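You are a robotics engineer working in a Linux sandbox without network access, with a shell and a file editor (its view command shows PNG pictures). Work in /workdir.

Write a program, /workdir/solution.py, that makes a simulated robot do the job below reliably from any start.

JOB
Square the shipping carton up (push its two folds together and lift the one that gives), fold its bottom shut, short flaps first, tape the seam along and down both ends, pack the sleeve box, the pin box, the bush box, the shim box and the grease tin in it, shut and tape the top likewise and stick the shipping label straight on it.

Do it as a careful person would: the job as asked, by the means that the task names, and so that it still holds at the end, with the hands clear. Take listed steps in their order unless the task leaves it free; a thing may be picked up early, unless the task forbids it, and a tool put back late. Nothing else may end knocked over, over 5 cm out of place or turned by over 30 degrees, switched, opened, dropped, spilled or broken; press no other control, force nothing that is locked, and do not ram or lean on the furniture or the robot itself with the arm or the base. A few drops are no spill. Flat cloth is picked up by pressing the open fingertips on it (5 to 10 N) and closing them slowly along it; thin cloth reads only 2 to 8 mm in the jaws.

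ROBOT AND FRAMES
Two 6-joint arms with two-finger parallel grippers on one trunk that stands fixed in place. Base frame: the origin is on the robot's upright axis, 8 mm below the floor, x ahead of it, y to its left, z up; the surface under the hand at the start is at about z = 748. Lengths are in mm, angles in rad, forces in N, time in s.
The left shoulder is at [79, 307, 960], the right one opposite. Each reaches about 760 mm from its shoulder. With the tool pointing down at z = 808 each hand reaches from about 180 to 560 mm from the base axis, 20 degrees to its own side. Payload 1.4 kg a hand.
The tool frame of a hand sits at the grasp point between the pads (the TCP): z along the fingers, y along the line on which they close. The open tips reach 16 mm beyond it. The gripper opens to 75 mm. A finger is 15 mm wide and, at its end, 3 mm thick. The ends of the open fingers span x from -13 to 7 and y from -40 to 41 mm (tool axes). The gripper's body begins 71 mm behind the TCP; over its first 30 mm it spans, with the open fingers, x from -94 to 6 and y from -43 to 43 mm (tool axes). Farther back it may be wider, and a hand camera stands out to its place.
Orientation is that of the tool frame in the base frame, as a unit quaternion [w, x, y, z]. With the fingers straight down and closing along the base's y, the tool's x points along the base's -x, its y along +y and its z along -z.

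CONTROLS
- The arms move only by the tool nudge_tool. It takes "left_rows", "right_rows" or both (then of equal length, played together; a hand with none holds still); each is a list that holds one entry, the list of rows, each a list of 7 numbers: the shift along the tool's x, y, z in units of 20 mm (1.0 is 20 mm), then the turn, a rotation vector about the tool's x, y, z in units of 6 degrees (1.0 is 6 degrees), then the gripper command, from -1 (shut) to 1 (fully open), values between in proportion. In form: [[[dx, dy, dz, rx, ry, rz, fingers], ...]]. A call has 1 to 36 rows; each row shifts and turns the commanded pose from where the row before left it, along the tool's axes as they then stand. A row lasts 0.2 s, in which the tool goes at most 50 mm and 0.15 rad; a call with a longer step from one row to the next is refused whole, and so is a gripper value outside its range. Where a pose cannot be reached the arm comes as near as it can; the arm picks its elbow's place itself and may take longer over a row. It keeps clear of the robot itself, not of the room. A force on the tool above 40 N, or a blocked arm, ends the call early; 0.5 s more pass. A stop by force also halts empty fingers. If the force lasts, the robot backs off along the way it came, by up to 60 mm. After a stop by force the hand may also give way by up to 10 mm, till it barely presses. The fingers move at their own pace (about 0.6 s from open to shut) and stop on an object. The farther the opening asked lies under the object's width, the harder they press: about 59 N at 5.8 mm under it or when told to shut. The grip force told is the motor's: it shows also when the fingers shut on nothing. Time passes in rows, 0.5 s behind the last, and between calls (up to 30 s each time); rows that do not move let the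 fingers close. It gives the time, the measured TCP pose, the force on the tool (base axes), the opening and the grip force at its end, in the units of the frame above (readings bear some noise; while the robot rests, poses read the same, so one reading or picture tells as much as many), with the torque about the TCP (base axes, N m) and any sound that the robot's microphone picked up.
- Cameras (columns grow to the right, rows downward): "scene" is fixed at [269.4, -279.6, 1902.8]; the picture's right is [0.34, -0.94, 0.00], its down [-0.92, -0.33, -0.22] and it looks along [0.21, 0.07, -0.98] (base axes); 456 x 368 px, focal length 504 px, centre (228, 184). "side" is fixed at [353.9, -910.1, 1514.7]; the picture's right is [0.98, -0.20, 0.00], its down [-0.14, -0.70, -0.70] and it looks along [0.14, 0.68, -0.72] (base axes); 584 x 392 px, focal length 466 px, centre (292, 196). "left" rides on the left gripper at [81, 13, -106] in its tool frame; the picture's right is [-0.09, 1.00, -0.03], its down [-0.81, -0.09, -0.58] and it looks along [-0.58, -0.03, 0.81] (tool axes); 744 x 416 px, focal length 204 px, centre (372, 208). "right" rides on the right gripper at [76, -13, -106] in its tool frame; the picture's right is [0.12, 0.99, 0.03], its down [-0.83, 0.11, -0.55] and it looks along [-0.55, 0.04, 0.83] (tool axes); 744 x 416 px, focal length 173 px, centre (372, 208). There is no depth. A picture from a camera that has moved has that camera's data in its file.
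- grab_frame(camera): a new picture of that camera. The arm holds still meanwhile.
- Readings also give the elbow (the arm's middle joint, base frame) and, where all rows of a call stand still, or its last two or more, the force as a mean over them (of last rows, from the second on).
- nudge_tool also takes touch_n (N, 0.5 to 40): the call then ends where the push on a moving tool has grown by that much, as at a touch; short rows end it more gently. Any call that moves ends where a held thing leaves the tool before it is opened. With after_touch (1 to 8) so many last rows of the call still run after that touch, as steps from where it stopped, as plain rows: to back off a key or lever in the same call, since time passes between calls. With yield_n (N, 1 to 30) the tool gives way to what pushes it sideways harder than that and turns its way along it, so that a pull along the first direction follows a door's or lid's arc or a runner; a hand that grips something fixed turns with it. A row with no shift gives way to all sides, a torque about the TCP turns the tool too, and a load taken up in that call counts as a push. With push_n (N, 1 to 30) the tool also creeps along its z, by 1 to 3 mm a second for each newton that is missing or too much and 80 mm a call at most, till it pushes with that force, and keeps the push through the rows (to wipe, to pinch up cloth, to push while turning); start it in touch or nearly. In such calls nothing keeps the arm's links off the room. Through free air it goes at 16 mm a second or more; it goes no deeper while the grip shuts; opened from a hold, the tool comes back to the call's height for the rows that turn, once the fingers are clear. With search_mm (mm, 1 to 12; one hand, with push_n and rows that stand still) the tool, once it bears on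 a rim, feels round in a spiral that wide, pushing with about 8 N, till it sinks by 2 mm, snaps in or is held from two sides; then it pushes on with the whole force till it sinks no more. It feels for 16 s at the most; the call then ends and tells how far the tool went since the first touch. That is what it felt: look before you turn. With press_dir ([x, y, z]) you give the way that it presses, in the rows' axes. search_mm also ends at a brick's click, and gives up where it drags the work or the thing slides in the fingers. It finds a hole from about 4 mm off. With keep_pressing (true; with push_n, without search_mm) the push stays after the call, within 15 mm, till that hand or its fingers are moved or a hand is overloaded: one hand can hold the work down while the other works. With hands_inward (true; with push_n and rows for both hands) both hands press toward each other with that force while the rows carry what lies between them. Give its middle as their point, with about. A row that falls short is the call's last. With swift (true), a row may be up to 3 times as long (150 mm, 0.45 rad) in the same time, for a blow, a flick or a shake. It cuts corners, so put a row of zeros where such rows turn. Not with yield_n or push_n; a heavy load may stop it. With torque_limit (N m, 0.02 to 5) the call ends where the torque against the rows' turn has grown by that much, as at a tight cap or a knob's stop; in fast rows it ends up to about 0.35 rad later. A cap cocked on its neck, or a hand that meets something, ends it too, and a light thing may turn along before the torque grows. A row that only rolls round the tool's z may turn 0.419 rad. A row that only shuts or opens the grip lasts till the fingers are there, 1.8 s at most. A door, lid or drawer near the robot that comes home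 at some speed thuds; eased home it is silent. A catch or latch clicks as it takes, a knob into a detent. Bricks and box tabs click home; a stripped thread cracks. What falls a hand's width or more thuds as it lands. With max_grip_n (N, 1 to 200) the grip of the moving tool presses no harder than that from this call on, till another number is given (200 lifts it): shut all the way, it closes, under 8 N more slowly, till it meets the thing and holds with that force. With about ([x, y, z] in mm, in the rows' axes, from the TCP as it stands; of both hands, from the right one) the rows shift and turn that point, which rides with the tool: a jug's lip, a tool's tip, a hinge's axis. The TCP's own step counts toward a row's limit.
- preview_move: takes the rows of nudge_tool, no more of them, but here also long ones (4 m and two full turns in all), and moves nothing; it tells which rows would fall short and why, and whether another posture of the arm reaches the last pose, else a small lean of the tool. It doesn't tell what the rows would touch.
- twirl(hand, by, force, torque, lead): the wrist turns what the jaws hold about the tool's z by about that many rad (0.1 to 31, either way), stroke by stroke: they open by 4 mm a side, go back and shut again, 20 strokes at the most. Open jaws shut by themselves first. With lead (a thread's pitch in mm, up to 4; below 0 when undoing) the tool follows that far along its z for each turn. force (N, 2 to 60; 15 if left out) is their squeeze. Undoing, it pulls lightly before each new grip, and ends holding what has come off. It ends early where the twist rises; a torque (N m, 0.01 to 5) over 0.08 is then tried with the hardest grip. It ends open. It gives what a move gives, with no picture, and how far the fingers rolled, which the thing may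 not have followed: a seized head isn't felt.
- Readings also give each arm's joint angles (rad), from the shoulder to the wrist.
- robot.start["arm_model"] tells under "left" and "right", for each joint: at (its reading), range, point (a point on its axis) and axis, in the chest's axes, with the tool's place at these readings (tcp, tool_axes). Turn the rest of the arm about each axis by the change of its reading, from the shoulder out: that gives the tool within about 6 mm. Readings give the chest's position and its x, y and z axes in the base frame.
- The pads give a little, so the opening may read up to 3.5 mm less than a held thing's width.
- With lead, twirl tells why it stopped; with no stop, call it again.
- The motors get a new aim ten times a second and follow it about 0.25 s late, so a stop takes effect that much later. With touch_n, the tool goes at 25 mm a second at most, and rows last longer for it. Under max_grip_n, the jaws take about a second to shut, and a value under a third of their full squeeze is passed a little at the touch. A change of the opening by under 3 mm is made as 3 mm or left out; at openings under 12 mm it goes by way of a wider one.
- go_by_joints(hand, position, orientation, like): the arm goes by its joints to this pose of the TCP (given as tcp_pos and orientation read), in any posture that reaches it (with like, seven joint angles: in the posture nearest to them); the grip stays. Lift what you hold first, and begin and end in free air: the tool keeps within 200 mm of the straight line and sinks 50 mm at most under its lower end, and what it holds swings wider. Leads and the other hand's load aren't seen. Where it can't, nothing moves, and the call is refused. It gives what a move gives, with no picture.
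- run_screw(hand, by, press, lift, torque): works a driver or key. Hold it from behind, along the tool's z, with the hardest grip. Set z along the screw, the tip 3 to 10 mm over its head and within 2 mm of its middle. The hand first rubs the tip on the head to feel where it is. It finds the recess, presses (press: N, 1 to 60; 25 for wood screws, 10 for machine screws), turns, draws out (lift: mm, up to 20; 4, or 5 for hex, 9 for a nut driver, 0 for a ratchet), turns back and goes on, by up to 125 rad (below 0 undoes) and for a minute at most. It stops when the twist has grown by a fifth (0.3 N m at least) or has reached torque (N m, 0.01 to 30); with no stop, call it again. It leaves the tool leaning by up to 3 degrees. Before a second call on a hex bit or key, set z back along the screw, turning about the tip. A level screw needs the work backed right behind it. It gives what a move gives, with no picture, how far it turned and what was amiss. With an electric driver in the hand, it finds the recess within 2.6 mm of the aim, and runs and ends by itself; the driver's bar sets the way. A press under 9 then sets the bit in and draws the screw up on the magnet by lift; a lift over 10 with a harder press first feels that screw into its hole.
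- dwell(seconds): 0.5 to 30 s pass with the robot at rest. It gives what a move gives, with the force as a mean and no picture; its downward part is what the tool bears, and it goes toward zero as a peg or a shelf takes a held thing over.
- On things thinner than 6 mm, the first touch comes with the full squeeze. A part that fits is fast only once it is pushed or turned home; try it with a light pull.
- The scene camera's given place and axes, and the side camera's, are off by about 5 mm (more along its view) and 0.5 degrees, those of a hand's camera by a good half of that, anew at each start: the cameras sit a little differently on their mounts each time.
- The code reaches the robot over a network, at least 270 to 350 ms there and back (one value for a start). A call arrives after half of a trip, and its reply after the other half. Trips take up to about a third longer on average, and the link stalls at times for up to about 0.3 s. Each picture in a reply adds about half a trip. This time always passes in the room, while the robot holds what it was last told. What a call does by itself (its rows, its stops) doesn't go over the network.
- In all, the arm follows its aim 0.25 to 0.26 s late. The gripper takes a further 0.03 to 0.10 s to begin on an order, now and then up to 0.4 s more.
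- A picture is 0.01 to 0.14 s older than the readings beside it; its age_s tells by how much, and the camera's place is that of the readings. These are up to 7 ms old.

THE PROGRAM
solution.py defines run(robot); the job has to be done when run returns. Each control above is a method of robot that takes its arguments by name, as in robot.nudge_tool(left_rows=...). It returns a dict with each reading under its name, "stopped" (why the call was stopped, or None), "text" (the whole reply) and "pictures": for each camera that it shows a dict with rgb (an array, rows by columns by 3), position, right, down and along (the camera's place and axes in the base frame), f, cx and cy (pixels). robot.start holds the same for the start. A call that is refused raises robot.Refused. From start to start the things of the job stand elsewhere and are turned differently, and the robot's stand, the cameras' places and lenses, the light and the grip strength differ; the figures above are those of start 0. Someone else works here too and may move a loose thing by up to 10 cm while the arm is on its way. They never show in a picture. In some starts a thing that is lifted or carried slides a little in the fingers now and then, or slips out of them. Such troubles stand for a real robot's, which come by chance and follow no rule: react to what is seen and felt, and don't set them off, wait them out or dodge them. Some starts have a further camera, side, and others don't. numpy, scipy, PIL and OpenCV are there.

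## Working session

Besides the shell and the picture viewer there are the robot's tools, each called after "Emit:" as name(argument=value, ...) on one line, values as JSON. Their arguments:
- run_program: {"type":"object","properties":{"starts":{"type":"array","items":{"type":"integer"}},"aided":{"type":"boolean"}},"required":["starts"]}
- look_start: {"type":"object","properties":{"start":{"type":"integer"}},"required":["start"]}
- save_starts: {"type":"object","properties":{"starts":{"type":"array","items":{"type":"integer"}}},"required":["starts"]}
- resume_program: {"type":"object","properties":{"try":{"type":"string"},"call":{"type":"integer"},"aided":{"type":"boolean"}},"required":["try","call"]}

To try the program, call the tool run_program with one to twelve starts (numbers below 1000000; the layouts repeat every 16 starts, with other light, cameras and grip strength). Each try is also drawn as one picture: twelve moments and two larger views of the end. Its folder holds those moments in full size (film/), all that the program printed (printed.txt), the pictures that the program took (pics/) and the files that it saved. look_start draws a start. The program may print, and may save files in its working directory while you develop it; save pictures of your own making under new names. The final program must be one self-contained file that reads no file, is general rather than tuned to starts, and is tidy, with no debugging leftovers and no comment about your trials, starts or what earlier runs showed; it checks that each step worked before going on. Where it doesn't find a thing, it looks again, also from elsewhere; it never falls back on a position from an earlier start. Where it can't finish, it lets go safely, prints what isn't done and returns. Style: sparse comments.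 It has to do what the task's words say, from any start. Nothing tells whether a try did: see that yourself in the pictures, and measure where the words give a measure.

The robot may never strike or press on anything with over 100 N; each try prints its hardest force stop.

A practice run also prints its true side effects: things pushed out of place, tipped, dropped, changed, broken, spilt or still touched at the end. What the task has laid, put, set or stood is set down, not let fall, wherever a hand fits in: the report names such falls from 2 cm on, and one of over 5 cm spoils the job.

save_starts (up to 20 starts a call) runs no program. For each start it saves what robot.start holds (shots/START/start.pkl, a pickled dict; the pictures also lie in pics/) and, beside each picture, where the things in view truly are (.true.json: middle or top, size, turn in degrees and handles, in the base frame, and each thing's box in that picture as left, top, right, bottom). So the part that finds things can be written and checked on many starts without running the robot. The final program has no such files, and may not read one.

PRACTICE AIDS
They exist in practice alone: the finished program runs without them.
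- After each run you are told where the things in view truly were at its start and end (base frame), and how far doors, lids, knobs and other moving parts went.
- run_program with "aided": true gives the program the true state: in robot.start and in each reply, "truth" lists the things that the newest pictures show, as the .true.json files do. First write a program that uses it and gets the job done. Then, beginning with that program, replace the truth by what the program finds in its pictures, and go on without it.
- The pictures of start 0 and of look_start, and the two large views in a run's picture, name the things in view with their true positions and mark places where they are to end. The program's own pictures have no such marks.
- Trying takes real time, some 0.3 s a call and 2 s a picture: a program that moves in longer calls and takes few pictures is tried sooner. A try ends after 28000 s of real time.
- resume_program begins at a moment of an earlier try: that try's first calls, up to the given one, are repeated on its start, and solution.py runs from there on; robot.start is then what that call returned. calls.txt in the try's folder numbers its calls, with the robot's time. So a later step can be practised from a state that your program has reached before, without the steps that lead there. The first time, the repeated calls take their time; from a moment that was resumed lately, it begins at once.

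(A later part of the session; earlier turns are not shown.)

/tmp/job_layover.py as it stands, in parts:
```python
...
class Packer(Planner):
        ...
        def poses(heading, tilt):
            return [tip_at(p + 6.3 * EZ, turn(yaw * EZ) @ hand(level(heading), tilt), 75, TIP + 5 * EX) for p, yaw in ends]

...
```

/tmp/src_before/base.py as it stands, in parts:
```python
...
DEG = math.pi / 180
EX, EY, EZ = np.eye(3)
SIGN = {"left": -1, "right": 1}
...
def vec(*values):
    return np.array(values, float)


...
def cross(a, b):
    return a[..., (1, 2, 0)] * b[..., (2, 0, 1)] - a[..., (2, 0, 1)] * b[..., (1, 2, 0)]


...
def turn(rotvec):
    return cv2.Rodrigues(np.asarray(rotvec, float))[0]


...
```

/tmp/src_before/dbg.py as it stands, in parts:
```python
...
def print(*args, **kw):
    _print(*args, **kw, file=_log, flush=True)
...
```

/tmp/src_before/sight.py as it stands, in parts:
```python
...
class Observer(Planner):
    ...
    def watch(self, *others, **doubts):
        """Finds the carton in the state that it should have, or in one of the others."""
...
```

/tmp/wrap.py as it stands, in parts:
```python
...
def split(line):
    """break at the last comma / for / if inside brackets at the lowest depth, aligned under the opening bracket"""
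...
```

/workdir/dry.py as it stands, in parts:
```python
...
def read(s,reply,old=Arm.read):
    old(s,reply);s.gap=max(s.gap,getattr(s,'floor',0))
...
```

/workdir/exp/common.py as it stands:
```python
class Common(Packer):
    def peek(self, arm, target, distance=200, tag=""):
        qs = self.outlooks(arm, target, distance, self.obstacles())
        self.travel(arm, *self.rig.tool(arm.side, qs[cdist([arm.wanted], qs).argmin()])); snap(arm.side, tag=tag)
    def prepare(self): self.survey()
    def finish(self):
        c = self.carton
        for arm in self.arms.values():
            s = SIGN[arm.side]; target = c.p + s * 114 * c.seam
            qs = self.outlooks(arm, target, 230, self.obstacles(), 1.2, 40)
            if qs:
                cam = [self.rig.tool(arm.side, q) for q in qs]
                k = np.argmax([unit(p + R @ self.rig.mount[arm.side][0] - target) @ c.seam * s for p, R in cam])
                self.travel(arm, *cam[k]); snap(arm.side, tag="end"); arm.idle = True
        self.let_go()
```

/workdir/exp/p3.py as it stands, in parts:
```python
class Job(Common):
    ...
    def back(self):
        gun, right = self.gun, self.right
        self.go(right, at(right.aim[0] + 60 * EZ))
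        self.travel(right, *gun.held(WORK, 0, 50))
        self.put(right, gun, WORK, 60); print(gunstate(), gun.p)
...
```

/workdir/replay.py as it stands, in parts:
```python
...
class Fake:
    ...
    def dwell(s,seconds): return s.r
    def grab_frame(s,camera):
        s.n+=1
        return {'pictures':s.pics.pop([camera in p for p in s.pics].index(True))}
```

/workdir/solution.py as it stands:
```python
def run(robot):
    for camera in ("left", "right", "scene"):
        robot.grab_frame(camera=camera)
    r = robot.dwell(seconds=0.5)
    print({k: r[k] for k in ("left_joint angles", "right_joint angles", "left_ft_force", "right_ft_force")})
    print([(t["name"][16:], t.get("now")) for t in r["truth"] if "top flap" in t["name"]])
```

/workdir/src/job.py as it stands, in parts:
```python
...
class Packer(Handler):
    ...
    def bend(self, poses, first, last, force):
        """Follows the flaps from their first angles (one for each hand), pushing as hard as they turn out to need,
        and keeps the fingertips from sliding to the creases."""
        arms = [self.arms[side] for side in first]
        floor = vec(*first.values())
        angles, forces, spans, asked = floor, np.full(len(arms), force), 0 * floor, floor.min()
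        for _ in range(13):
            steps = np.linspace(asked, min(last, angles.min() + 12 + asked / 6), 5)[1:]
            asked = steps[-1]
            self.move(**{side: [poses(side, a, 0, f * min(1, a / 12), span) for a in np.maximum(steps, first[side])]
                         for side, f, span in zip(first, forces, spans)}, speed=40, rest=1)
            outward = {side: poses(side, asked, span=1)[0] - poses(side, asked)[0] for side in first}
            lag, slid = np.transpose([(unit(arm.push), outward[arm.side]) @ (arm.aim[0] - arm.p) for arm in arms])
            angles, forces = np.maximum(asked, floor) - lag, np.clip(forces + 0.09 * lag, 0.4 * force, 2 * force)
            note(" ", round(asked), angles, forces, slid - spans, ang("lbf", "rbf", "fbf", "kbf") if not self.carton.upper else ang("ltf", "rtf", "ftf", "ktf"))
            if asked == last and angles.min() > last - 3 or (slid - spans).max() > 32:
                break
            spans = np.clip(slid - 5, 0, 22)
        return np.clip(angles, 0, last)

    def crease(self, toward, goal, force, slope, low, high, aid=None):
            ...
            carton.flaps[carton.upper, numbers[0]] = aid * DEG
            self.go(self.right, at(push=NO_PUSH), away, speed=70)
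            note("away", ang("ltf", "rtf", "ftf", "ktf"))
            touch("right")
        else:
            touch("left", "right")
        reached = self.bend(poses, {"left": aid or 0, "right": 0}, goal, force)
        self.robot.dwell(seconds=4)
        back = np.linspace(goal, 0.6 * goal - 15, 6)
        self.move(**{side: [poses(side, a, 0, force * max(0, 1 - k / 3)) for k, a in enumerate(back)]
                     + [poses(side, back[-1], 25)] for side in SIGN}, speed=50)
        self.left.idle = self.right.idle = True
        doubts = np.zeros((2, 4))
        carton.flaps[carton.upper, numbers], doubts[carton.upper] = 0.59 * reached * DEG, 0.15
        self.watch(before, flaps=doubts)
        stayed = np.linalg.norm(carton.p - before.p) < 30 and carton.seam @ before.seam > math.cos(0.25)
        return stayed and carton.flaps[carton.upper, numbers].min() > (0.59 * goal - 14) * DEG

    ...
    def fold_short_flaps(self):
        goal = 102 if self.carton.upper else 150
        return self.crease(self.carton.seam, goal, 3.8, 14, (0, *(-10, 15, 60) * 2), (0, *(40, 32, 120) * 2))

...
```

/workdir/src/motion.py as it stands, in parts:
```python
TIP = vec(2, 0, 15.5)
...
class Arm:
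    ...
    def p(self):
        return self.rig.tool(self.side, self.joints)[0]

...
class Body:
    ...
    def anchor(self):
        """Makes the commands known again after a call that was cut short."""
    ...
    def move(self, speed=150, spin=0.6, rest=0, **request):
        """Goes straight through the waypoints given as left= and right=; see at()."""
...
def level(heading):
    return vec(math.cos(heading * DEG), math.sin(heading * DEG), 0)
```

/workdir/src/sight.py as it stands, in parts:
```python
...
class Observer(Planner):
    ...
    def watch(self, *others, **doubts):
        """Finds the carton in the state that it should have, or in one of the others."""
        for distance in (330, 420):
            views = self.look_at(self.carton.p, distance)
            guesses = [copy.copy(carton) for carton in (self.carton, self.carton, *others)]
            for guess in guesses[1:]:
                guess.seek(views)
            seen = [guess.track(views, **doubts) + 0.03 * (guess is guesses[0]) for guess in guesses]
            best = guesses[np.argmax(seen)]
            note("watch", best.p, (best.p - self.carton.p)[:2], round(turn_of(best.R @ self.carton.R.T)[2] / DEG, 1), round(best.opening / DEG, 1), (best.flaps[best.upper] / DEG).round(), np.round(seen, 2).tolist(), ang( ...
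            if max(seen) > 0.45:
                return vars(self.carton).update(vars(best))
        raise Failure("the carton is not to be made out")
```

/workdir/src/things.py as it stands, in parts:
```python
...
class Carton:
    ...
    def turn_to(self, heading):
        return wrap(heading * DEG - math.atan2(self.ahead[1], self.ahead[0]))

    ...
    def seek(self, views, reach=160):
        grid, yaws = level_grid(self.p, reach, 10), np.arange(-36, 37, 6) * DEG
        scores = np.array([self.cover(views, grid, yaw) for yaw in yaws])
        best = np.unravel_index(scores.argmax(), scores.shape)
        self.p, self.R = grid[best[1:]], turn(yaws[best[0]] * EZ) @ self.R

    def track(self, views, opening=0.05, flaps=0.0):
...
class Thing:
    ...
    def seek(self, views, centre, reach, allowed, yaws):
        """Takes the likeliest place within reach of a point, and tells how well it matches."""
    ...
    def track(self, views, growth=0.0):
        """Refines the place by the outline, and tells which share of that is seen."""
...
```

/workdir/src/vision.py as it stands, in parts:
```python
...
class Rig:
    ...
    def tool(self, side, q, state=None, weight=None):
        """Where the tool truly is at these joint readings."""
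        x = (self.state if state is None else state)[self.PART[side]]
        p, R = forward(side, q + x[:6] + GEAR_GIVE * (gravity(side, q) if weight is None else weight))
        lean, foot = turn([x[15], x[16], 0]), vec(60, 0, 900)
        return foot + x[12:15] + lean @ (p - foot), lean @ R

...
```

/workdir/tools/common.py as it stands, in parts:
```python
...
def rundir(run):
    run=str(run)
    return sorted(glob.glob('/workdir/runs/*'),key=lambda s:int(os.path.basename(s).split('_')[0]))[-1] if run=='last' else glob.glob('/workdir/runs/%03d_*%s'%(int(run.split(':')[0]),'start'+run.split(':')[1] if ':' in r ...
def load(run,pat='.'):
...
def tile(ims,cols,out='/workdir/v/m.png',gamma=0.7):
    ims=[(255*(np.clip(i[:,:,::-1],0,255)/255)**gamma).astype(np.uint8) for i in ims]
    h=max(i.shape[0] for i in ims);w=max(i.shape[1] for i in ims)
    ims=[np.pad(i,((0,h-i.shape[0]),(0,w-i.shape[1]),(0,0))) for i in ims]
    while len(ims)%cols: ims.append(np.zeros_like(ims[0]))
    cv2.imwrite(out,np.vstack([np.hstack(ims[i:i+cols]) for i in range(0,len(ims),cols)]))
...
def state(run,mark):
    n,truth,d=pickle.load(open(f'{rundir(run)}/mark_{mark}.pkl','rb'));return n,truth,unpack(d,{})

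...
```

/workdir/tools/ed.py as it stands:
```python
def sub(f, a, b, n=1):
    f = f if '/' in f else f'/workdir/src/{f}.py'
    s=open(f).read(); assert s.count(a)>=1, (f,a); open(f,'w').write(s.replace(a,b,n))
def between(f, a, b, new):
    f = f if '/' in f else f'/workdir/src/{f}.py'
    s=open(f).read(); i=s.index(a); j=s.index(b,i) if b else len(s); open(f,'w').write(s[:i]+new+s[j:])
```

```bash
cd /workdir && python3 - <<'E'
exec(open('/workdir/tools/ed.py').read())
sub('job','''        back = np.linspace(goal, 0.6 * goal - 15, 6)
        self.move(**{side: [poses(side, a, 0, force * max(0, 1 - k / 3)) for k, a in enumerate(back)]
                     + [poses(side, back[-1], 25)] for side in SIGN}, speed=50)
''','''        ways = dict(zip(("left", "right"), np.linspace(reached, 0.6 * reached - 15, 6).T))
        self.move(**{side: [poses(side, a, 0, force * max(0, 1 - k / 3)) for k, a in enumerate(back)]
                     + [poses(side, back[-1], 25)] for side, back in ways.items()}, speed=50)
''')
sub('job','''        self.watch(before, flaps=doubts)
''','''        halves = copy.deepcopy(carton), copy.deepcopy(carton)
        for half, number in zip(halves, numbers):
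            half.flaps[carton.upper, number] = 12 * DEG
        self.watch(before, *halves, flaps=doubts)
''')
sub('job','goal, 3.8, 14,','goal, 4.1, 14,')
E
cat > /tmp/a.py <<'E'
exec(open('/workdir/tools/common.py').read())
for a in sys.argv[1:]:
    d=rundir(a)
    for lo,hi in (('stand_up','shut'),('pack','shut2')):
        try: n0,_,J=state(a,lo);n1=state(a,hi)[0]
        except Exception: continue
        fs=sorted(int(os.path.basename(f)[:4]) for f in glob.glob(d+'/d/*.pkl'));fs=[n for n in fs if n0<n<=n1]
        for pair,(nums,ang) in zip((fs[-4:-2],fs[-2:]),(([1,3],60 if lo=='pack' else 88),([0,2],53))):
            views=load(a,'|'.join('%04d'%n for n in pair));c=copy.deepcopy(J.carton);u=c.upper
            if nums[0]==0: c.flaps[u,1::2]=88*DEG
            c.flaps[u,nums]=ang*DEG;out=[]
            for k in (None,*nums):
                g=copy.deepcopy(c)
                if k is not None: g.flaps[u,k]=12*DEG;g.seek(views)
                dd=np.zeros((2,4));dd[u]=.15;out.append(round(g.track(views,flaps=dd),2))
            print(a,lo,nums,*out,'!!!' if max(out[1:])>out[0]-0.0 else '',end=' | ')
    print()
E
OMP_NUM_THREADS=1 python3 /tmp/a.py 107:210 107:213 104:104 104:5001 104:5003 104:5007 104:5011 > /tmp/o1 & OMP_NUM_THREADS=1 python3 /tmp/a.py 104:97 102:109 102:83 102:90 102:94 $(ls -d runs/101_* | head -3| sed 's/runs\///;s/_start/:/'); wait; cat /tmp/o1
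```

```text
104:97 stand_up [1, 3] 0.8 0.77 0.79  | 104:97 stand_up [0, 2] 0.81 0.82 0.58 !!! | 104:97 pack [1, 3] 0.81 0.78 0.74  | 104:97 pack [0, 2] 0.87 0.7 0.86  | 
102:109 stand_up [1, 3] 0.78 0.74 0.79 !!! | 102:109 stand_up [0, 2] 0.8 0.79 0.68  | 102:109 pack [1, 3] 0.79 0.77 0.73  | 102:109 pack [0, 2] 0.87 0.75 0.86  | 
102:83 stand_up [1, 3] 0.83 0.8 0.81  | 102:83 stand_up [0, 2] 0.81 0.81 0.67  | 102:83 pack [1, 3] 0.85 0.79 0.75  | 102:83 pack [0, 2] 0.9 0.8 0.9  | 
102:90 stand_up [1, 3] 0.83 0.79 0.8  | 102:90 stand_up [0, 2] 0.9 0.9 0.64  | 102:90 pack [1, 3] 0.72 0.67 0.63  | 102:90 pack [0, 2] 0.91 0.71 0.91  | 
102:94 stand_up [1, 3] 0.83 0.81 0.83  | 102:94 stand_up [0, 2] 0.88 0.84 0.6  | 102:94 pack [1, 3] 0.81 0.77 0.79  | 102:94 pack [0, 2] 0.89 0.76 0.89  | 
101:83 stand_up [1, 3] 0.79 0.75 0.76  | 101:83 stand_up [0, 2] 0.81 0.81 0.65  | 101:83 pack [1, 3] 0.8 0.77 0.72  | 101:83 pack [0, 2] 0.85 0.83 0.85  | 
101:86 stand_up [1, 3] 0.81 0.79 0.79  | 101:86 stand_up [0, 2] 0.79 0.64 0.52  | 101:86 pack [1, 3] 0.77 0.75 0.73  | 101:86 pack [0, 2] 0.85 0.54 0.86 !!! | 

107:210 stand_up [1, 3] 0.77 0.13 0.7  | 107:210 stand_up [0, 2] 0.86 0.8 0.66  | 107:210 pack [1, 3] 0.79 0.73 0.73  | 107:210 pack [0, 2] 0.89 0.59 0.89  | 
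107:213 stand_up [1, 3] 0.83 0.77 0.83  | 107:213 stand_up [0, 2] 0.88 0.88 0.66  | 107:213 pack [1, 3] 0.81 0.75 0.78  | 107:213 pack [0, 2] 0.88 0.71 0.88  | 
104:104 stand_up [1, 3] 0.83 0.8 0.82  | 104:104 stand_up [0, 2] 0.88 0.88 0.62  | 104:104 pack [1, 3] 0.81 0.78 0.77  | 104:104 pack [0, 2] 0.88 0.72 0.87  | 
104:5001 stand_up [1, 3] 0.78 0.74 0.76  | 104:5001 stand_up [0, 2] 0.84 0.84 0.71  | 104:5001 pack [1, 3] 0.88 0.84 0.71  | 104:5001 pack [0, 2] 0.91 0.66 0.91  | 
104:5003 stand_up [1, 3] 0.74 0.74 0.74  | 104:5003 stand_up [0, 2] 0.86 0.8 0.57  | 104:5003 pack [1, 3] 0.66 0.68 0.64 !!! | 104:5003 pack [0, 2] 0.81 0.76 0.81  | 
104:5007 stand_up [1, 3] 0.79 0.72 0.79  | 104:5007 stand_up [0, 2] 0.87 0.88 0.67 !!! | 104:5007 pack [1, 3] 0.74 0.69 0.73  | 104:5007 pack [0, 2] 0.88 0.74 0.87  | 
104:5011 stand_up [1, 3] 0.84 0.8 0.81  | 104:5011 stand_up [0, 2] 0.87 0.87 0.74  | 104:5011 pack [1, 3] 0.8 0.77 0.71  | 104:5011 pack [0, 2] 0.91 0.91 0.91  | 
```

```bash
cd /workdir && python3 - <<'E'
exec(open('/workdir/tools/ed.py').read())
sub('sight','+ 0.03 * (guess is guesses[0])','+ 0.04 * (guess is guesses[0])')
E
cat exp/all.py; sed -n '/^def run/,$p' src/dbg.py; cat build.py src/main.py
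```

```text
class Job(Common):
    pass
STEPS = "prepare lay_out square stand_up shut seal_bottom turn_over pack shut2 seal_top stick_label finish".split()
def run(robot):
    global S, J
    S = Spy(robot)
    names = list(STEPS)
    if RESUME:
        S.n, old, d = pickle.loads(zlib.decompress(base64.b64decode(RESUME[1])))
        S.truth = {**old, **S.truth}
        d["__cls__"] = "Job"
        J = _unpack(d, {})
        names = names[names.index(RESUME[0]) + 1:] if RESUME[0] in names else names
    else:
        J = Job(S)
    try:
        for name in names:
            getattr(J, name.rstrip('2'))(); mark(name)
    except Exception as e:
        print("FAIL", name, [f"{f.name}:{f.lineno}" for f in traceback.extract_tb(e.__traceback__)][1:], repr(e)); mark("fail")
def down(heading, tilt=0.0, roll=0.0, lean=0.0):
    return turn(heading * DEG * EZ) @ turn(lean * DEG * EX) @ turn((180 - tilt) * DEG * EY) @ turn(roll * DEG * EZ)
def brief(arm, tag=""):
    print(tag, arm.side[0], np.round(arm.p), "off", arm.p - arm.aim[0], "F", arm.force)
def ang(*names):
    th = {"".join(w[0] if w != "back" else "k" for w in n.split()[2:]): t for n, t in S.fresh.items() if "shipping carton" in n}
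    if "kw" in th: th["w"] = {"now": 180 - th["kw"]["now"]}
    for n in ("lw", "rw"):
        if n in th: th["w"] = th[n]
    return " ".join(f"{n}={th[n]['now']:.1f}" if n in th else f"{n}=?" for n in names) + " in " + str([int(v) for v in th["i"]["top"]] + [int(th["i"]["yaw"])] if "i" in th else "") + (f" tilt {th['']['tilt']}" if "" in th else "")
def flatframe():
    t = S.truth["shipping carton inside"]
    u = turn(t["yaw"] * DEG * EZ) @ EX; v = np.cross(EZ, u)
    return vec(*t["top"]) + 42 * v - 78.7 * EZ, u, v
def explain(steps, value):
    if value >= 0.6: return ""
    J.clutter = J.fixtures()
    out = []
    for k, step in enumerate(steps):
        if not isinstance(step, tuple): out.append((step, f"{k} value")); continue
        room, poses = Room(step[0], J.clutter), step[1]
        whole = []; cmd = []
        for side, arm in J.arms.items():
            if side in poses:
                p, R, opening = poses[side][:3]
                q = J.rig.posture(side, p, R, exact=False)
                own = np.vstack([hand_balls(opening), arm.carried]); ft = np.linalg.norm(np.cross(own[:, :3] - arm.edge[0], arm.edge[1]), axis=1)
                h, links = placed(own, p, R), arm_balls(side, q)
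                d = np.where(ft > 14, room.distances(h) / np.clip(0.12 * ft, 1, 15), 9)
                t = f"{k}{side[0]} "
                if len(poses[side]) > 3 and J.right.load: q2 = q + arm.strain(q, R, poses[side][3]); cmd.append(np.vstack([placed(own, *forward(side, q2)), arm_balls(side, q2) + LINK_ROOM]))
                if len(poses[side]) > 3: out.append((margin(q + arm.strain(q, R, poses[side][3])) / .15, t + "strain"))
                out += [(margin(q) / .3, t + "J%d" % (1 + np.minimum(q - LIMITS[:, 0] - (0, 0, .455, 0, 0, 0), LIMITS[:, 1] - q).argmin())), (d.min(), t + f"ball{own[d.argmin(), :3].round().astype(int).tolist()}@{h[d.argmin(), :3].round().astype(int).tolist()}"), (room.distance(J.rig.forearm(side, q)) / 20, t + "link"), (self_distance(h, links) / 20, t + "stand")]
                whole.append(np.vstack([h, links + LINK_ROOM]))
        if len(whole) > 1: out.append((ball_distance(*whole) / 20, f"{k} arms"))
        if len(cmd) > 1: out.append(((ball_distance(*cmd) - 8) / 20, f"{k} cmd"))
    return " | ".join(f"{v:.2f} {t}" for v, t in sorted(out)[:3])
def inhand(arm):
    t = S.fresh.get({"tape gun": "red tape gun"}.get(arm.load.name, arm.load.name))
    if not t: return "?"
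    R = arm.R @ arm.hold[1].T; p = arm.p - R @ arm.hold[0]
    return f"{(vec(*t['centre']) - p) @ R} tilt {t.get('tilt')}"
#!/usr/bin/env python3
"""build.py exp/X.py [RUN[:start] MARK]: dev solution.py; with RUN MARK embeds the state after that step."""
import sys,glob,base64,zlib,pickle,os
lib=[f for f in ('base','vision','motion','plan','things','sight','handle','job') if os.path.exists(f'/workdir/src/{f}.py')]
parts=[open(f'/workdir/src/{f}.py').read().strip('\n') for f in lib]
if sys.argv[1]=='final':
    import re
    parts.append(open('/workdir/src/main.py').read().strip('\n'))
    parts=[re.sub(r'(?m)^ *(if .*: )?(note|tell|snap)\(.*\)\n','',re.sub(r' *def tell\(.*\n.*\n.*\n\n','',p+'\n')).rstrip('\n') for p in parts]
else: parts+=[open('/workdir/src/dbg.py').read(),open('/workdir/exp/common.py').read(),open(sys.argv[1]).read()]
if len(sys.argv)>2:
    run,*st=sys.argv[2].split(':');d=glob.glob('/workdir/runs/%03d_*%s'%(int(run),'start'+st[0] if st else ''))[0]
    raw=open(f'{d}/mark_{sys.argv[3]}.pkl','rb').read()
    parts.append(f'RESUME = ({sys.argv[3]!r}, {base64.b64encode(zlib.compress(raw))!r})')
    print('resume try',os.path.basename(d),'call',pickle.loads(raw)[0])
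open('/workdir/solution.py','w').write('\n\n\n'.join(parts)+'\n')
compile(open('/workdir/solution.py').read(),'solution.py','exec')
def run(robot):
    packer = Packer(robot)
    steps = [("finding the things", packer.survey), ("clearing a place", packer.lay_out),
             ("squaring the carton", packer.square), ("standing it up", packer.stand_up),
             ("folding the bottom", packer.shut), ("taping the bottom", packer.seal_bottom),
             ("turning it over", packer.turn_over), ("packing", packer.pack), ("folding the top", packer.shut),
             ("taping the top", packer.seal_top), ("labelling", packer.stick_label)]
    for k, (_, step) in enumerate(steps):
        try:
            step()
        except Exception as trouble:
            print(f"Stopped because {trouble}. Not done: {', '.join(name for name, _ in steps[k:])}.")
            break
    packer.let_go()
```

```bash
cd /workdir && cat > exp/r1.py <<'E'
class Job(Common):
    def again(self):
        for arm in self.arms.values():
            arm.read(self.robot.dwell(seconds=0.5))
        self.anchor()
        self.carton.p[:2], self.carton.opening = (414.2, -177.2), 92.2 * DEG
        self.carton.R = turn(self.carton.turn_to(15.7) * EZ) @ self.carton.R
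        self.carton.flaps[1] = vec(-0.4, -4.3, 0.2, -1.5) * DEG
        self.old = OLD
    def bend(self, poses, first, last, force):
        if self.old:
            self.old = False
            return super().bend(lambda side, a, off=0, f=0, s=0, span=0: poses(side, a, off, f, span), first, last, 3.7)
        return super().bend(poses, first, last, force)
OLD = True
STEPS = "pack again shut2".split()
E
./build.py exp/r1.py 107:210 pack; sed -i 's/spans = np.clip(slid - 5, 0, 22)/spans = np.clip(slid - 5, 0, 22) * (force != 3.7)/' solution.py; cat exp/common.py | head -40
```

```text
resume try 107_start210 call 519
class Common(Packer):
    def peek(self, arm, target, distance=200, tag=""):
        qs = self.outlooks(arm, target, distance, self.obstacles())
        self.travel(arm, *self.rig.tool(arm.side, qs[cdist([arm.wanted], qs).argmin()])); snap(arm.side, tag=tag)
    def prepare(self): self.survey()
    def finish(self):
        c = self.carton
        for arm in self.arms.values():
            s = SIGN[arm.side]; target = c.p + s * 114 * c.seam
            qs = self.outlooks(arm, target, 230, self.obstacles(), 1.2, 40)
            if qs:
                cam = [self.rig.tool(arm.side, q) for q in qs]
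                k = np.argmax([unit(p + R @ self.rig.mount[arm.side][0] - target) @ c.seam * s for p, R in cam])
                self.travel(arm, *cam[k]); snap(arm.side, tag="end"); arm.idle = True
        self.let_go()
```

Emit:
resume_program(try="105_start210", call=517, aided=true)

```text
start 210: the program ran to its end; ended at 1320 s after 61 calls; force stops 0; side effects: none; picture: runs/109_start210/film.png
truly, at the start (base frame, mm): shipping carton middle [452.0, -118.0, 738.0], turned -111.0 degrees; sleeve box middle [364.0, 115.0, 750.0], turned -141.0 degrees; shipping carton inside top [413.0, -103.0, 815.0], turned -111.0 degrees; pin box middle [502.0, 46.0, 750.0], turned 117.0 degrees; bush box middle [391.0, 256.0, 752.0], turned -5.0 degrees; shim box middle [544.0, 218.0, 749.0], turned 162.0 degrees; grease tin middle [460.0, 213.0, 752.0], turned -175.0 degrees; shipping label middle [599.0, 92.0, 811.0], turned -94.0 degrees; shipping carton back bottom flap middle [317.0, -226.0, 747.0], turned to 0.0 degrees (shut 90.0, open 0.0); shipping carton front bottom flap middle [372.0, -87.0, 738.0], turned to 0.0 degrees (shut 90.0, open 0.0); shipping carton left bottom flap middle [388.0, -55.0, 744.0], turned to 0.0 degrees (shut 90.0, open 0.0); shipping carton right bottom flap middle [308.0, -260.0, 740.0], turned to -0.0 degrees (shut 90.0, open 0.0); shipping carton back wall middle [397.0, -258.0, 747.0], turned to 178.0 degrees (shut 90.0, open 0.0); shipping carton left wall middle [465.0, -85.0, 744.0], turned to 2.0 degrees (shut 90.0, open 0.0); shipping carton right wall middle [384.0, -291.0, 740.0], turned to 2.0 degrees (shut 90.0, open 0.0); shipping carton back top flap middle [478.0, -289.0, 747.0],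 turned to 0.0 degrees (shut 90.0, open 0.0)
truly, at the end (base frame, mm): shipping carton middle [494.0, -160.0, 786.0], turned -74.0 degrees; sleeve box middle [408.0, -138.0, 757.0], turned -71.0 degrees; shipping carton inside top [420.0, -182.0, 744.0], turned -74.0 degrees; pin box middle [432.0, -227.0, 757.0], turned -71.0 degrees; bush box middle [404.0, -122.0, 786.0], turned -72.0 degrees; shim box middle [437.0, -244.0, 783.0], turned -72.0 degrees; grease tin middle [420.0, -187.0, 786.0], turned 40.0 degrees; shipping label middle [599.0, 92.0, 811.0], turned -94.0 degrees; shipping carton back top flap middle [375.0, -193.0, 858.0], turned to 51.1 degrees (shut 90.0, open 0.0); shipping carton right top flap middle [441.0, -251.0, 832.0], turned to 87.5 degrees (shut 90.0, open 0.0); shipping carton right wall middle [452.0, -288.0, 786.0], turned to 90.6 degrees (shut 90.0, open 0.0); shipping carton back wall middle [346.0, -202.0, 786.0], turned to 89.4 degrees (shut 90.0, open 0.0); shipping carton front top flap middle [466.0, -168.0, 859.0], turned to 50.4 degrees (shut 90.0, open 0.0); shipping carton left top flap middle [399.0, -110.0, 832.0], turned to 87.6 degrees (shut 90.0, open 0.0); shipping carton left wall middle [388.0, -74.0, 786.0], turned to 90.6 degrees (shut 90.0, open 0.0); shipping carton right bottom flap middle [441.0, -251.0, 742.0], turned to 89.7 degrees (shut 90.0, open 0.0)
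truly, parts that move: shipping carton back bottom flap turns from 90 (shut) to 0 (open) degrees: 0 at the start, -1.6 to 90.4 on the way, 90 at the end; shipping carton front bottom flap turns from 90 (shut) to 0 (open) degrees: 0 at the start, 0 to 90.3 on the way, 90 at the end; shipping carton left bottom flap turns from 90 (shut) to 0 (open) degrees: 0 at the start, 0 to 151.3 on the way, 89.7 at the end; shipping carton right bottom flap turns from 90 (shut) to 0 (open) degrees: -0 at the start, -0 to 151.6 on the way, 89.7 at the end; shipping carton back wall turns from 90 (shut) to 0 (open) degrees: 178 at the start, 45 to 178 on the way, 89.4 at the end; shipping carton left wall turns from 90 (shut) to 0 (open) degrees: 2 at the start, 2 to 92.4 on the way, 90.6 at the end; shipping carton right wall turns from 90 (shut) to 0 (open) degrees: 2 at the start, 2 to 135 on the way, 90.6 at the end; shipping carton back top flap turns from 90 (shut) to 0 (open) degrees: 0 at the start, 0 to 90 on the way, 51.1 at the end
```

```bash
cd /workdir && cut -c1-200 runs/109_*/log.txt
```

```text
== again call 523 t 1175 
fold the flaps [ 0.  -2.  32.  98.4  9.5 25.8 63.2] 0.95 
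  12 [11.6 13.1] [3.7 3.6] [3.  1.2] ltf=12.8 rtf=13.4 ftf=-0.5 ktf=1.3 in [418, -183, 744, -74] tilt 90
  26 [22.5 24.2] [4.  3.7] [5.3 1.7] ltf=23.1 rtf=24.8 ftf=-0.5 ktf=1.3 in [418, -183, 744, -74] tilt 90
  39 [36.2 39.6] [4.2 3.6] [6.8 2.6] ltf=35.0 rtf=37.9 ftf=-0.5 ktf=1.3 in [418, -183, 744, -74] tilt 90
  55 [57.5 56.2] [4.  3.5] [7.7 3.4] ltf=53.5 rtf=53.1 ftf=-0.5 ktf=1.2 in [418, -183, 744, -74] tilt 90
  77 [82.4 78.6] [3.5 3.4] [7.7 4.1] ltf=79.6 rtf=74.6 ftf=-0.5 ktf=1.2 in [418, -183, 744, -74] tilt 90
  102 [109.5 104.6] [2.9 3.2] [2.9 4.4] ltf=107.6 rtf=103.4 ftf=-0.5 ktf=1.2 in [418, -183, 744, -74] tilt 90
watch [ 415.2 -176.4  790.1] [1.  0.8] 0.3 92.3 [ 1. 60.  0. 60.] [0.86, 0.82, 0.69, 0.77, 0.75] w=92.2 in [418, -183, 744, -74] tilt 90
ASTRAY tape gun
  guesses [[0.31, 0.02], [0.34, 0.02], [0.36, 0.08], [0.43, 0.63], [0.35, 0.02], [0.36, 0.1]]
  tape gun [ 394.4 -573.7   31.7] 0.43 0.63 1.000
fold the flaps [ 17.3  29.   64.2  85.8  -2.4  34.6 -19.9] 0.78 
hold the short flaps down [-53.8  -1.9 -15.4  -7. ] 0.37 0.37 0r ball[-65, -34, -81]@[376, -244, 841] | 0.37 1r ball[-65, 34, -81]@[441, -234, 899] | 0.48 0r link
bar [ 0.5 -5.7 -8.2] ltf=102.1 rtf=? ftf=-0.5 ktf=1.2 in [418, -183, 744, -74] tilt 90
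  12 [16.9] [4.8] [-3.5] ltf=102.9 rtf=? ftf=13.0 ktf=1.2 in [418, -183, 744, -74] tilt 90
  31 [25.5] [5.2] [-1.8] ltf=102.9 rtf=? ftf=22.5 ktf=1.2 in [418, -183, 744, -74] tilt 90
  38 [40.7] [5.] [-6.9] ltf=102.9 rtf=? ftf=35.8 ktf=1.2 in [418, -183, 744, -74] tilt 90
away ltf=82.5 rtf=88.2 ftf=36.1 ktf=1.2 in [418, -183, 744, -74] tilt 90
  12 [42.5  5.6] [4.8 5.8] [-7.5  8.1] ltf=82.7 rtf=88.3 ftf=37.0 ktf=4.6 in [418, -183, 744, -74] tilt 90
  20 [41.4  8.9] [4.5 6.7] [-7.8 10.3] ltf=83.1 rtf=88.0 ftf=37.2 ktf=8.2 in [419, -183, 744, -74] tilt 90
  24 [41.3 15.6] [4.2 7.5] [-6.   6.1] ltf=83.9 rtf=87.4 ftf=37.3 ktf=15.0 in [420, -182, 744, -74] tilt 90
  32 [41.7 27.5] [3.8 7.9] [-5.9  1.4] ltf=85.1 rtf=86.6 ftf=37.8 ktf=27.3 in [420, -182, 744, -74] tilt 90
  45 [42.6 57. ] [4.  6.8] [-5.  -6.6] ltf=87.8 rtf=86.8 ftf=40.0 ktf=54.2 in [420, -182, 744, -74] tilt 90
  62 [59.3 71.9] [4.3 5.9] [-6.5 -3.1] ltf=88.7 rtf=88.2 ftf=54.6 ktf=70.6 in [420, -182, 744, -74] tilt 90
  82 [69.8 77.8] [5.4 6.2] [1.1 4. ] ltf=89.0 rtf=88.6 ftf=64.2 ktf=75.8 in [420, -182, 744, -74] tilt 90
  90 [87.2 93.1] [5.6 6. ] [0.8 5.3] ltf=89.7 rtf=89.7 ftf=83.3 ktf=90.0 in [420, -182, 744, -74] tilt 90
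watch [ 416.3 -178.6  790.1] [ 1.1 -2.2] 0.6 91.0 [50. 88. 51. 88.] [0.84, 0.8, 0.43, 0.53, 0.81] w=90.6 in [420, -182, 744, -74] tilt 90
== shut2 call 580 t 1319 
```

```bash
cd /workdir && cat exp/probe.py && cp exp/probe.py solution.py && git status 2>/dev/null | head -3; grep -n "spans = " src/job.py
```

```text
def run(robot):
    for camera in ("left", "right", "scene"):
        robot.grab_frame(camera=camera)
    r = robot.dwell(seconds=0.5)
    print({k: r[k] for k in ("left_joint angles", "right_joint angles", "left_ft_force", "right_ft_force")})
    print([(t["name"][16:], t.get("now")) for t in r["truth"] if "top flap" in t["name"]])
321:            spans = np.clip(slid - 5, 0, 22)
```

Emit:
resume_program(try="105_start210", call=525, aided=true)

```text
start 210: the program ran to its end; ended at 1197 s after 4 calls; force stops 0; side effects: order carton left top is still touched; picture: runs/110_start210/film.png
truly, at the start (base frame, mm): shipping carton middle [452.0, -118.0, 738.0], turned -111.0 degrees; sleeve box middle [364.0, 115.0, 750.0], turned -141.0 degrees; shipping carton inside top [413.0, -103.0, 815.0], turned -111.0 degrees; pin box middle [502.0, 46.0, 750.0], turned 117.0 degrees; bush box middle [391.0, 256.0, 752.0], turned -5.0 degrees; shim box middle [544.0, 218.0, 749.0], turned 162.0 degrees; grease tin middle [460.0, 213.0, 752.0], turned -175.0 degrees; shipping label middle [599.0, 92.0, 811.0], turned -94.0 degrees; shipping carton back bottom flap middle [317.0, -226.0, 747.0], turned to 0.0 degrees (shut 90.0, open 0.0); shipping carton front bottom flap middle [372.0, -87.0, 738.0], turned to 0.0 degrees (shut 90.0, open 0.0); shipping carton left bottom flap middle [388.0, -55.0, 744.0], turned to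 0.0 degrees (shut 90.0, open 0.0); shipping carton right bottom flap middle [308.0, -260.0, 740.0], turned to -0.0 degrees (shut 90.0, open 0.0); shipping carton back wall middle [397.0, -258.0, 747.0], turned to 178.0 degrees (shut 90.0, open 0.0); shipping carton left wall middle [465.0, -85.0, 744.0], turned to 2.0 degrees (shut 90.0, open 0.0); shipping carton right wall middle [384.0, -291.0, 740.0], turned to 2.0 degrees (shut 90.0, open 0.0); shipping carton back top flap middle [478.0, -289.0, 747.0], turned to 0.0 degrees (shut 90.0, open 0.0)
truly, at the end (base frame, mm): shipping carton middle [492.0, -162.0, 786.0], turned -74.0 degrees; sleeve box middle [405.0, -138.0, 757.0], turned -74.0 degrees; pin box middle [430.0, -226.0, 757.0], turned -73.0 degrees; bush box middle [401.0, -122.0, 786.0], turned -74.0 degrees; shim box middle [435.0, -243.0, 783.0], turned -74.0 degrees; grease tin middle [418.0, -187.0, 787.0], turned 43.0 degrees; shipping label middle [599.0, 92.0, 811.0], turned -94.0 degrees; shipping carton right top flap middle [448.0, -288.0, 868.0], turned to -0.1 degrees (shut 90.0, open 0.0); shipping carton left top flap middle [387.0, -72.0, 868.0], turned to -1.1 degrees (shut 90.0, open 0.0); shipping carton right wall middle [448.0, -288.0, 786.0], turned to 92.2 degrees (shut 90.0, open 0.0); shipping carton left wall middle [387.0, -72.0, 786.0], turned to 92.2 degrees (shut 90.0, open 0.0); shipping carton back top flap middle [344.0, -198.0, 872.0], turned to 1.3 degrees (shut 90.0, open 0.0); shipping carton front top flap middle [493.0, -162.0, 872.0], turned to -0.5 degrees (shut 90.0, open 0.0); shipping carton right bottom flap middle [439.0, -251.0, 742.0], turned to 89.8 degrees (shut 90.0, open 0.0); shipping carton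 left bottom flap middle [396.0, -110.0, 742.0], turned to 89.7 degrees (shut 90.0, open 0.0); shipping carton back wall middle [343.0, -198.0, 786.0], turned to 87.8 degrees (shut 90.0, open 0.0)
truly, parts that move: shipping carton back bottom flap turns from 90 (shut) to 0 (open) degrees: 0 at the start, 0 to 90.1 on the way, 90.1 at the end; shipping carton front bottom flap turns from 90 (shut) to 0 (open) degrees: 0 at the start, 0 to 90.1 on the way, 90.1 at the end; shipping carton left bottom flap turns from 90 (shut) to 0 (open) degrees: 0 at the start, 0 to 89.8 on the way, 89.7 at the end; shipping carton right bottom flap turns from 90 (shut) to 0 (open) degrees: -0 at the start, -0 to 89.8 on the way, 89.8 at the end; shipping carton back wall turns from 90 (shut) to 0 (open) degrees: 178 at the start, 87.8 to 178 on the way, 87.8 at the end; shipping carton left wall turns from 90 (shut) to 0 (open) degrees: 2 at the start, 2 to 92.2 on the way, 92.2 at the end; shipping carton right wall turns from 90 (shut) to 0 (open) degrees: 2 at the start, 2 to 92.2 on the way, 92.2 at the end; shipping carton back top flap turns from 90 (shut) to 0 (open) degrees: 0 at the start, 0 to 1.3 on the way, 1.3 at the end
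{'left_joint angles': [0.822, 0.428, 0.0, 1.672, 0.41, 1.445, -0.236], 'right_joint angles': [-0.147, 0.478, 0.0, 1.539, 1.136, 1.014, -1.518], 'left_ft_force': [-4.1, 5.3, -1.3], 'right_ft_force': [5.5, -2.0, 0.9]}
[('right top flap', -0.1), ('left top flap', -1.1), ('back top flap', 1.3), ('front top flap', -0.5)]
```

```bash
cd /workdir && cat > /tmp/a.py <<'E'
exec(open('/workdir/tools/common.py').read())
J=state('107:210','pack')[2];rig=J.rig
for s,q,mid in (('left',[0.822, 0.428,1.672, 0.41, 1.445, -0.236],(387,-72,868)),('right',[-0.147, 0.478, 1.539, 1.136, 1.014, -1.518],(448,-288,868))):
    p,R=rig.tool(s,vec(*q));u=level(-74);print(s,(p+R@TIP-mid)@np.c_[u,cross(EZ,u),EZ],R[:,2]@np.c_[u,cross(EZ,u),EZ]*100)
ims=[cv2.imread(f)[::-1,::-1,::-1] for f in sorted(glob.glob('runs/110_start210/pics/*.png'))[:2]];tile(ims,2)
f=open('runs/109_start210/trace.pkl','rb')
for _ in range(12):
    n,arms,tr=pickle.load(f);print(n,*[((lambda p,R:(p+R@TIP-mid)@np.c_[u,cross(EZ,u),EZ])(*rig.tool(s,arms[s][0])),arms[s][2]) for s,mid in (('left',(387,-72,868)),('right',(448,-288,868)))])
E
python3 /tmp/a.py | sed 's/array//g'
```

```text
left [-14.7   1.4  24.9] [ 53.1  18.6 -82.7]
right [ 7.  -6.2 23.2] [-45.9  18.9 -86.8]
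520 (([-66.7,  -4.2,  53.6]), ([0., 0., 0.])) (([  90.5, -210.4,  116.4]), ([0., 0., 0.]))
521 (([-66.7,  -4.2,  53.6]), ([0., 0., 0.])) (([  90.5, -210.4,  116.4]), ([0., 0., 0.]))
522 (([-65.9,  -4.6,  54.2]), ([0., 0., 0.])) (([  90.5, -210.4,  116.4]), ([0., 0., 0.]))
523 (([-65.9,  -4.6,  55. ]), ([0., 0., 0.])) (([  90.7, -210.6,  116.4]), ([0., 0., 0.]))
524 (([-31. ,   3.1,  29.1]), ([0., 0., 0.])) (([  90.7, -210.6,  116.4]), ([0., 0., 0.]))
525 (([-31. ,   3.1,  29.1]), ([0., 0., 0.])) (([23.6, -8.5, 27.1]), ([0., 0., 0.]))
526 (([-21.7,   2.2,  24.6]), ([0., 0., 0.])) (([12.6, -5.7, 25.5]), ([0., 0., 0.]))
527 (([-19.1,   4.1,  27.5]), ([0., 0., 0.])) (([12.1, -6.8, 26.3]), ([0., 0., 0.]))
528 (([-19.1,   4.1,  27.5]), ([0., 0., 0.])) (([12.1, -6.8, 26.3]), ([0., 0., 0.]))
529 (([-20.2,   3.1,  27.8]), ([0., 0., 0.])) (([12.1, -6.8, 26.3]), ([0., 0., 0.]))
530 (([-18.3,  -0.3,  22. ]), ([0., 0., 0.])) (([ 6.5, -7.3, 25. ]), ([0., 0., 0.]))
531 (([ 2.3,  0.8, 20.7]), ([ 0.8, -3.5, -0.9])) (([-11.7,  -7.5,  22.2]), ([-0.8,  3.5, -0.9]))
```

View /workdir/v/m.png

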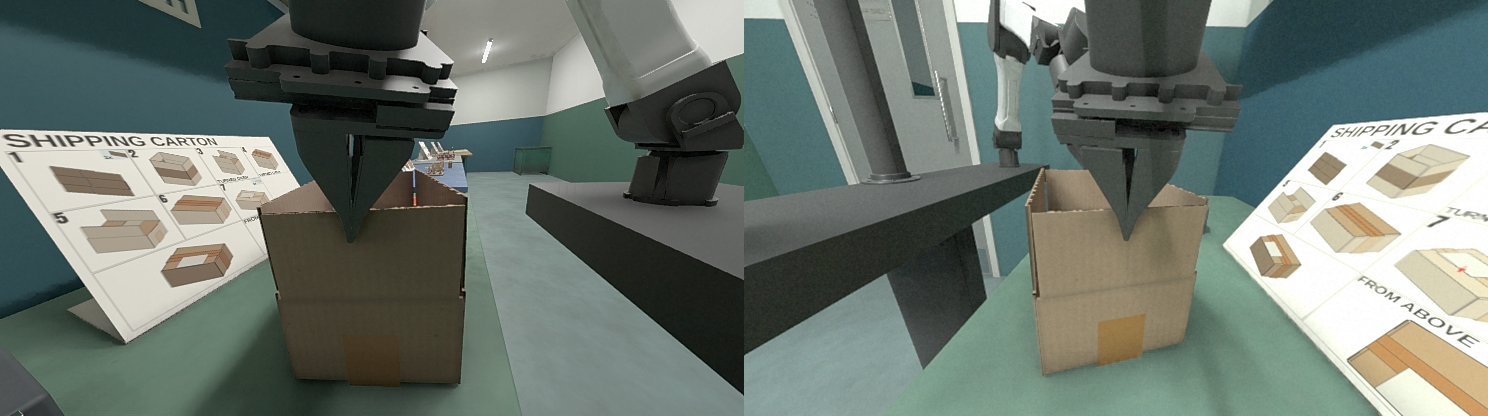

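```bash
cd /workdir && cat > solution.py <<'E'
def run(robot):
    r = robot.start
    print({k: r[k] for k in ("left_joint angles", "right_joint angles", "left_ft_force", "right_ft_force", "stopped")})
    print([l for l in r["text"].split("\n") if not l.startswith(("left_", "right_", "chest", "time"))][:4])
    for camera in ("left", "right"):
        robot.grab_frame(camera=camera)
    r = robot.dwell(seconds=0.5)
    print([(t["name"][16:], t.get("now")) for t in r["truth"] if "top flap" in t["name"]])
E
```

```text
(no output)
```

Emit:
resume_program(try="105_start210", call=528, aided=true)

```text
start 210: the program ran to its end; ended at 1202 s after 3 calls; force stops 0; side effects: order carton left top is still touched; order carton right top is still touched; picture: runs/111_start210/film.png
truly, at the start (base frame, mm): shipping carton middle [452.0, -118.0, 738.0], turned -111.0 degrees; sleeve box middle [364.0, 115.0, 750.0], turned -141.0 degrees; shipping carton inside top [413.0, -103.0, 815.0], turned -111.0 degrees; pin box middle [502.0, 46.0, 750.0], turned 117.0 degrees; bush box middle [391.0, 256.0, 752.0], turned -5.0 degrees; shim box middle [544.0, 218.0, 749.0], turned 162.0 degrees; grease tin middle [460.0, 213.0, 752.0], turned -175.0 degrees; shipping label middle [599.0, 92.0, 811.0], turned -94.0 degrees; shipping carton back bottom flap middle [317.0, -226.0, 747.0], turned to 0.0 degrees (shut 90.0, open 0.0); shipping carton front bottom flap middle [372.0, -87.0, 738.0], turned to 0.0 degrees (shut 90.0, open 0.0); shipping carton left bottom flap middle [388.0, -55.0, 744.0], turned to 0.0 degrees (shut 90.0, open 0.0); shipping carton right bottom flap middle [308.0, -260.0, 740.0], turned to -0.0 degrees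 (shut 90.0, open 0.0); shipping carton back wall middle [397.0, -258.0, 747.0], turned to 178.0 degrees (shut 90.0, open 0.0); shipping carton left wall middle [465.0, -85.0, 744.0], turned to 2.0 degrees (shut 90.0, open 0.0); shipping carton right wall middle [384.0, -291.0, 740.0], turned to 2.0 degrees (shut 90.0, open 0.0); shipping carton back top flap middle [478.0, -289.0, 747.0], turned to 0.0 degrees (shut 90.0, open 0.0)
truly, at the end (base frame, mm): shipping carton middle [492.0, -162.0, 786.0], turned -74.0 degrees; sleeve box middle [405.0, -138.0, 757.0], turned -74.0 degrees; pin box middle [430.0, -226.0, 757.0], turned -73.0 degrees; bush box middle [401.0, -122.0, 786.0], turned -74.0 degrees; shim box middle [435.0, -243.0, 783.0], turned -74.0 degrees; grease tin middle [418.0, -187.0, 786.0], turned 43.0 degrees; shipping label middle [599.0, 92.0, 811.0], turned -94.0 degrees; shipping carton left top flap middle [390.0, -82.0, 867.0], turned to 15.3 degrees (shut 90.0, open 0.0); shipping carton right top flap middle [443.0, -268.0, 863.0], turned to 32.1 degrees (shut 90.0, open 0.0); shipping carton left wall middle [387.0, -72.0, 786.0], turned to 92.2 degrees (shut 90.0, open 0.0); shipping carton right wall middle [448.0, -288.0, 786.0], turned to 92.2 degrees (shut 90.0, open 0.0); shipping carton back top flap middle [344.0, -198.0, 872.0], turned to 1.3 degrees (shut 90.0, open 0.0); shipping carton front top flap middle [493.0, -162.0, 872.0], turned to -0.5 degrees (shut 90.0, open 0.0); shipping carton left bottom flap middle [396.0, -110.0, 742.0], turned to 89.7 degrees (shut 90.0, open 0.0); shipping carton right bottom flap middle [439.0, -251.0, 742.0], turned to 89.7 degrees (shut 90.0, open 0.0); shipping carton back wall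 middle [343.0, -198.0, 786.0], turned to 87.8 degrees (shut 90.0, open 0.0)
truly, parts that move: shipping carton back bottom flap turns from 90 (shut) to 0 (open) degrees: 0 at the start, 0 to 0 on the way, 0 at the end; shipping carton front bottom flap turns from 90 (shut) to 0 (open) degrees: 0 at the start, 0 to 0 on the way, 0 at the end; shipping carton left bottom flap turns from 90 (shut) to 0 (open) degrees: 0 at the start, 0 to 89.8 on the way, 89.7 at the end; shipping carton right bottom flap turns from 90 (shut) to 0 (open) degrees: -0 at the start, -0 to 89.8 on the way, 89.7 at the end; shipping carton back wall turns from 90 (shut) to 0 (open) degrees: 178 at the start, 87.8 to 178 on the way, 87.8 at the end; shipping carton left wall turns from 90 (shut) to 0 (open) degrees: 2 at the start, 2 to 92.2 on the way, 92.2 at the end; shipping carton right wall turns from 90 (shut) to 0 (open) degrees: 2 at the start, 2 to 92.2 on the way, 92.2 at the end; shipping carton back top flap turns from 90 (shut) to 0 (open) degrees: 0 at the start, 0 to 1.3 on the way, 1.3 at the end
{'left_joint angles': [0.855, 0.564, 0.0, 1.545, 0.487, 1.482, -0.208], 'right_joint angles': [-0.059, 0.429, 0.0, 1.648, 1.03, 1.009, -1.421], 'left_ft_force': [-5.1, 11.7, 1.3], 'right_ft_force': [6.1, -5.0, 3.1], 'stopped': None}
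["left joints allow a turn about the tool's z of: [1.92, -2.269]", "right joints allow a turn about the tool's z of: [3.665, -0.524]"]
[('left top flap', 15.3), ('right top flap', 32.0), ('back top flap', 1.3), ('front top flap', -0.5)]
```

```bash
cd /workdir && cat > /tmp/a.py <<'E'
exec(open('/workdir/tools/common.py').read())
J=state('107:210','pack')[2];rig=J.rig;u=level(-74);F=np.c_[u,cross(EZ,u),EZ]
for q in ([0.822, 0.428,1.672, 0.41, 1.445, -0.236],[0.855, 0.564, 1.545, 0.487, 1.482, -0.208],[0.873,0.684,1.477,0.534,1.555,-0.178]):
    p,R=rig.tool('left',vec(*q));print((p+R@TIP-(387,-72,830))@F,R[:,2]@F*100,R[:,0]@F*100)
ims=[cv2.imread(f)[::-1,::-1,::-1] for f in sorted(glob.glob('runs/111_start210/pics/*.png'))[:2]];tile(ims,2)
f=open('runs/109_start210/trace.pkl','rb')
for _ in range(15):
    n,arms,tr=pickle.load(f);p,R=rig.tool('left',arms['left'][0])
    if n>=530: print(n,(p+R@TIP-(387,-72,830))@F,R[:,2]@F*100,R[:,0]@F*100,np.round(arms['left'][0],2).tolist())
E
python3 /tmp/a.py; grep -h "^fold the flaps \[ *0\. " runs/10[0-7]_*/log.txt | cut -c16-70 | awk 'NR%2==0' | head -30
```

```text
[-14.7   1.4  62.9] [ 53.1  18.6 -82.7] [-83.5  -5.2 -54.7]
[-1.4 -3.2 34.7] [ 45.5  17.2 -87.4] [-87.9  -7.4 -47.2]
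[-6.  -1.1 -3.1] [ 34.7  19.6 -91.7] [-92.2 -10.9 -37.3]
530 [-18.3  -0.3  60. ] [ 51.7  -4.  -85.5] [-84.7  12.2 -51.8] [0.76, 0.51, 1.53, 0.6, 1.22, -0.5]
531 [ 2.3  0.8 58.7] [ 52.6  -3.6 -85. ] [-84.1  12.7 -52.6] [0.78, 0.57, 1.44, 0.61, 1.22, -0.48]
532 [12.   2.4 54.4] [ 51.2  -3.  -85.8] [-85.1  12.  -51.2] [0.79, 0.62, 1.38, 0.64, 1.24, -0.46]
533 [22.5  1.5 48.1] [ 51.3  -3.2 -85.8] [-85.   12.2 -51.3] [0.8, 0.66, 1.33, 0.64, 1.24, -0.45]
534 [36.   0.3 34.5] [ 51.2  -3.3 -85.8] [-85.   12.5 -51.2] [0.82, 0.72, 1.29, 0.62, 1.25, -0.44]
[ 0.  11.5 32.  86.4 14.8 24.5 60. ] 0.77 
[ 0.  11.8 23.5 87.4 14.  23.6 81.5] 0.5 0.50 1l ball[-
[ 0.  11.3 24.  85.9  9.8 22.9 86. ] 0.53 0.53 3 arms |
[ 0.  14.9 23.8 83.6  6.4 23.3 83.6] 0.54 0.54 1l ball[
[ 0.  11.5 24.  84.9 10.1 22.8 88.4] 0.51 0.51 1l ball[
[ 0.  15.2 24.2 84.1 10.9 23.1 85. ] 0.49 0.49 1l ball[
[ 0.  13.9 24.  83.  13.1 23.3 84.1] 0.48 0.48 3l J3 | 
[ 0.  14.9 23.3 83.9  9.2 23.6 83.8] 0.5 0.50 3 arms | 
[ 0.  12.4 24.  84.5  9.2 22.6 88.4] 0.53 0.53 1l ball[
[ 0.  11.2 23.3 86.3  7.1 23.7 85.1] 0.56 0.56 1l ball[
[ 0.  16.8 24.1 83.1  7.5 22.7 88.2] 0.49 0.49 1l ball[
[ 0.  14.  23.9 83.8 11.6 23.3 85.7] 0.49 0.49 1r ball[
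[ 0.  12.1 23.7 85.7 10.3 23.4 84. ] 0.52 0.52 3 arms |
[ 0.  15.3 23.6 83.4  6.4 23.4 85.7] 0.55 0.55 2r J4 | 
[ 0.  -8.8 32.  97.   9.8 24.1 82. ] 0.9 
[ 0.  14.5 32.  60.  13.4 27.6 70.2] 0.9 
[ 0.   9.5 32.  88.6 14.4 25.5 61.6] 0.82 
[ 0.  13.5 24.  84.4 11.2 23.  84.7] 0.49 0.49 1l ball[
[ 0.  15.8 23.8 82.5  5.3 22.8 92.1] 0.51 0.51 1l ball[
[ 0.  13.7 23.2 84.9  8.5 23.6 82.9] 0.53 0.53 1l ball[
[ 0.  11.  23.9 85.8 10.2 23.6 83.7] 0.52 0.52 1r ball[
[ 0.  15.  24.3 84.2 12.2 23.4 82.2] 0.49 0.49 1l ball[
[  0.   40.9  62.9  50.    9.9  42.4 -30. ] 0.81 
```

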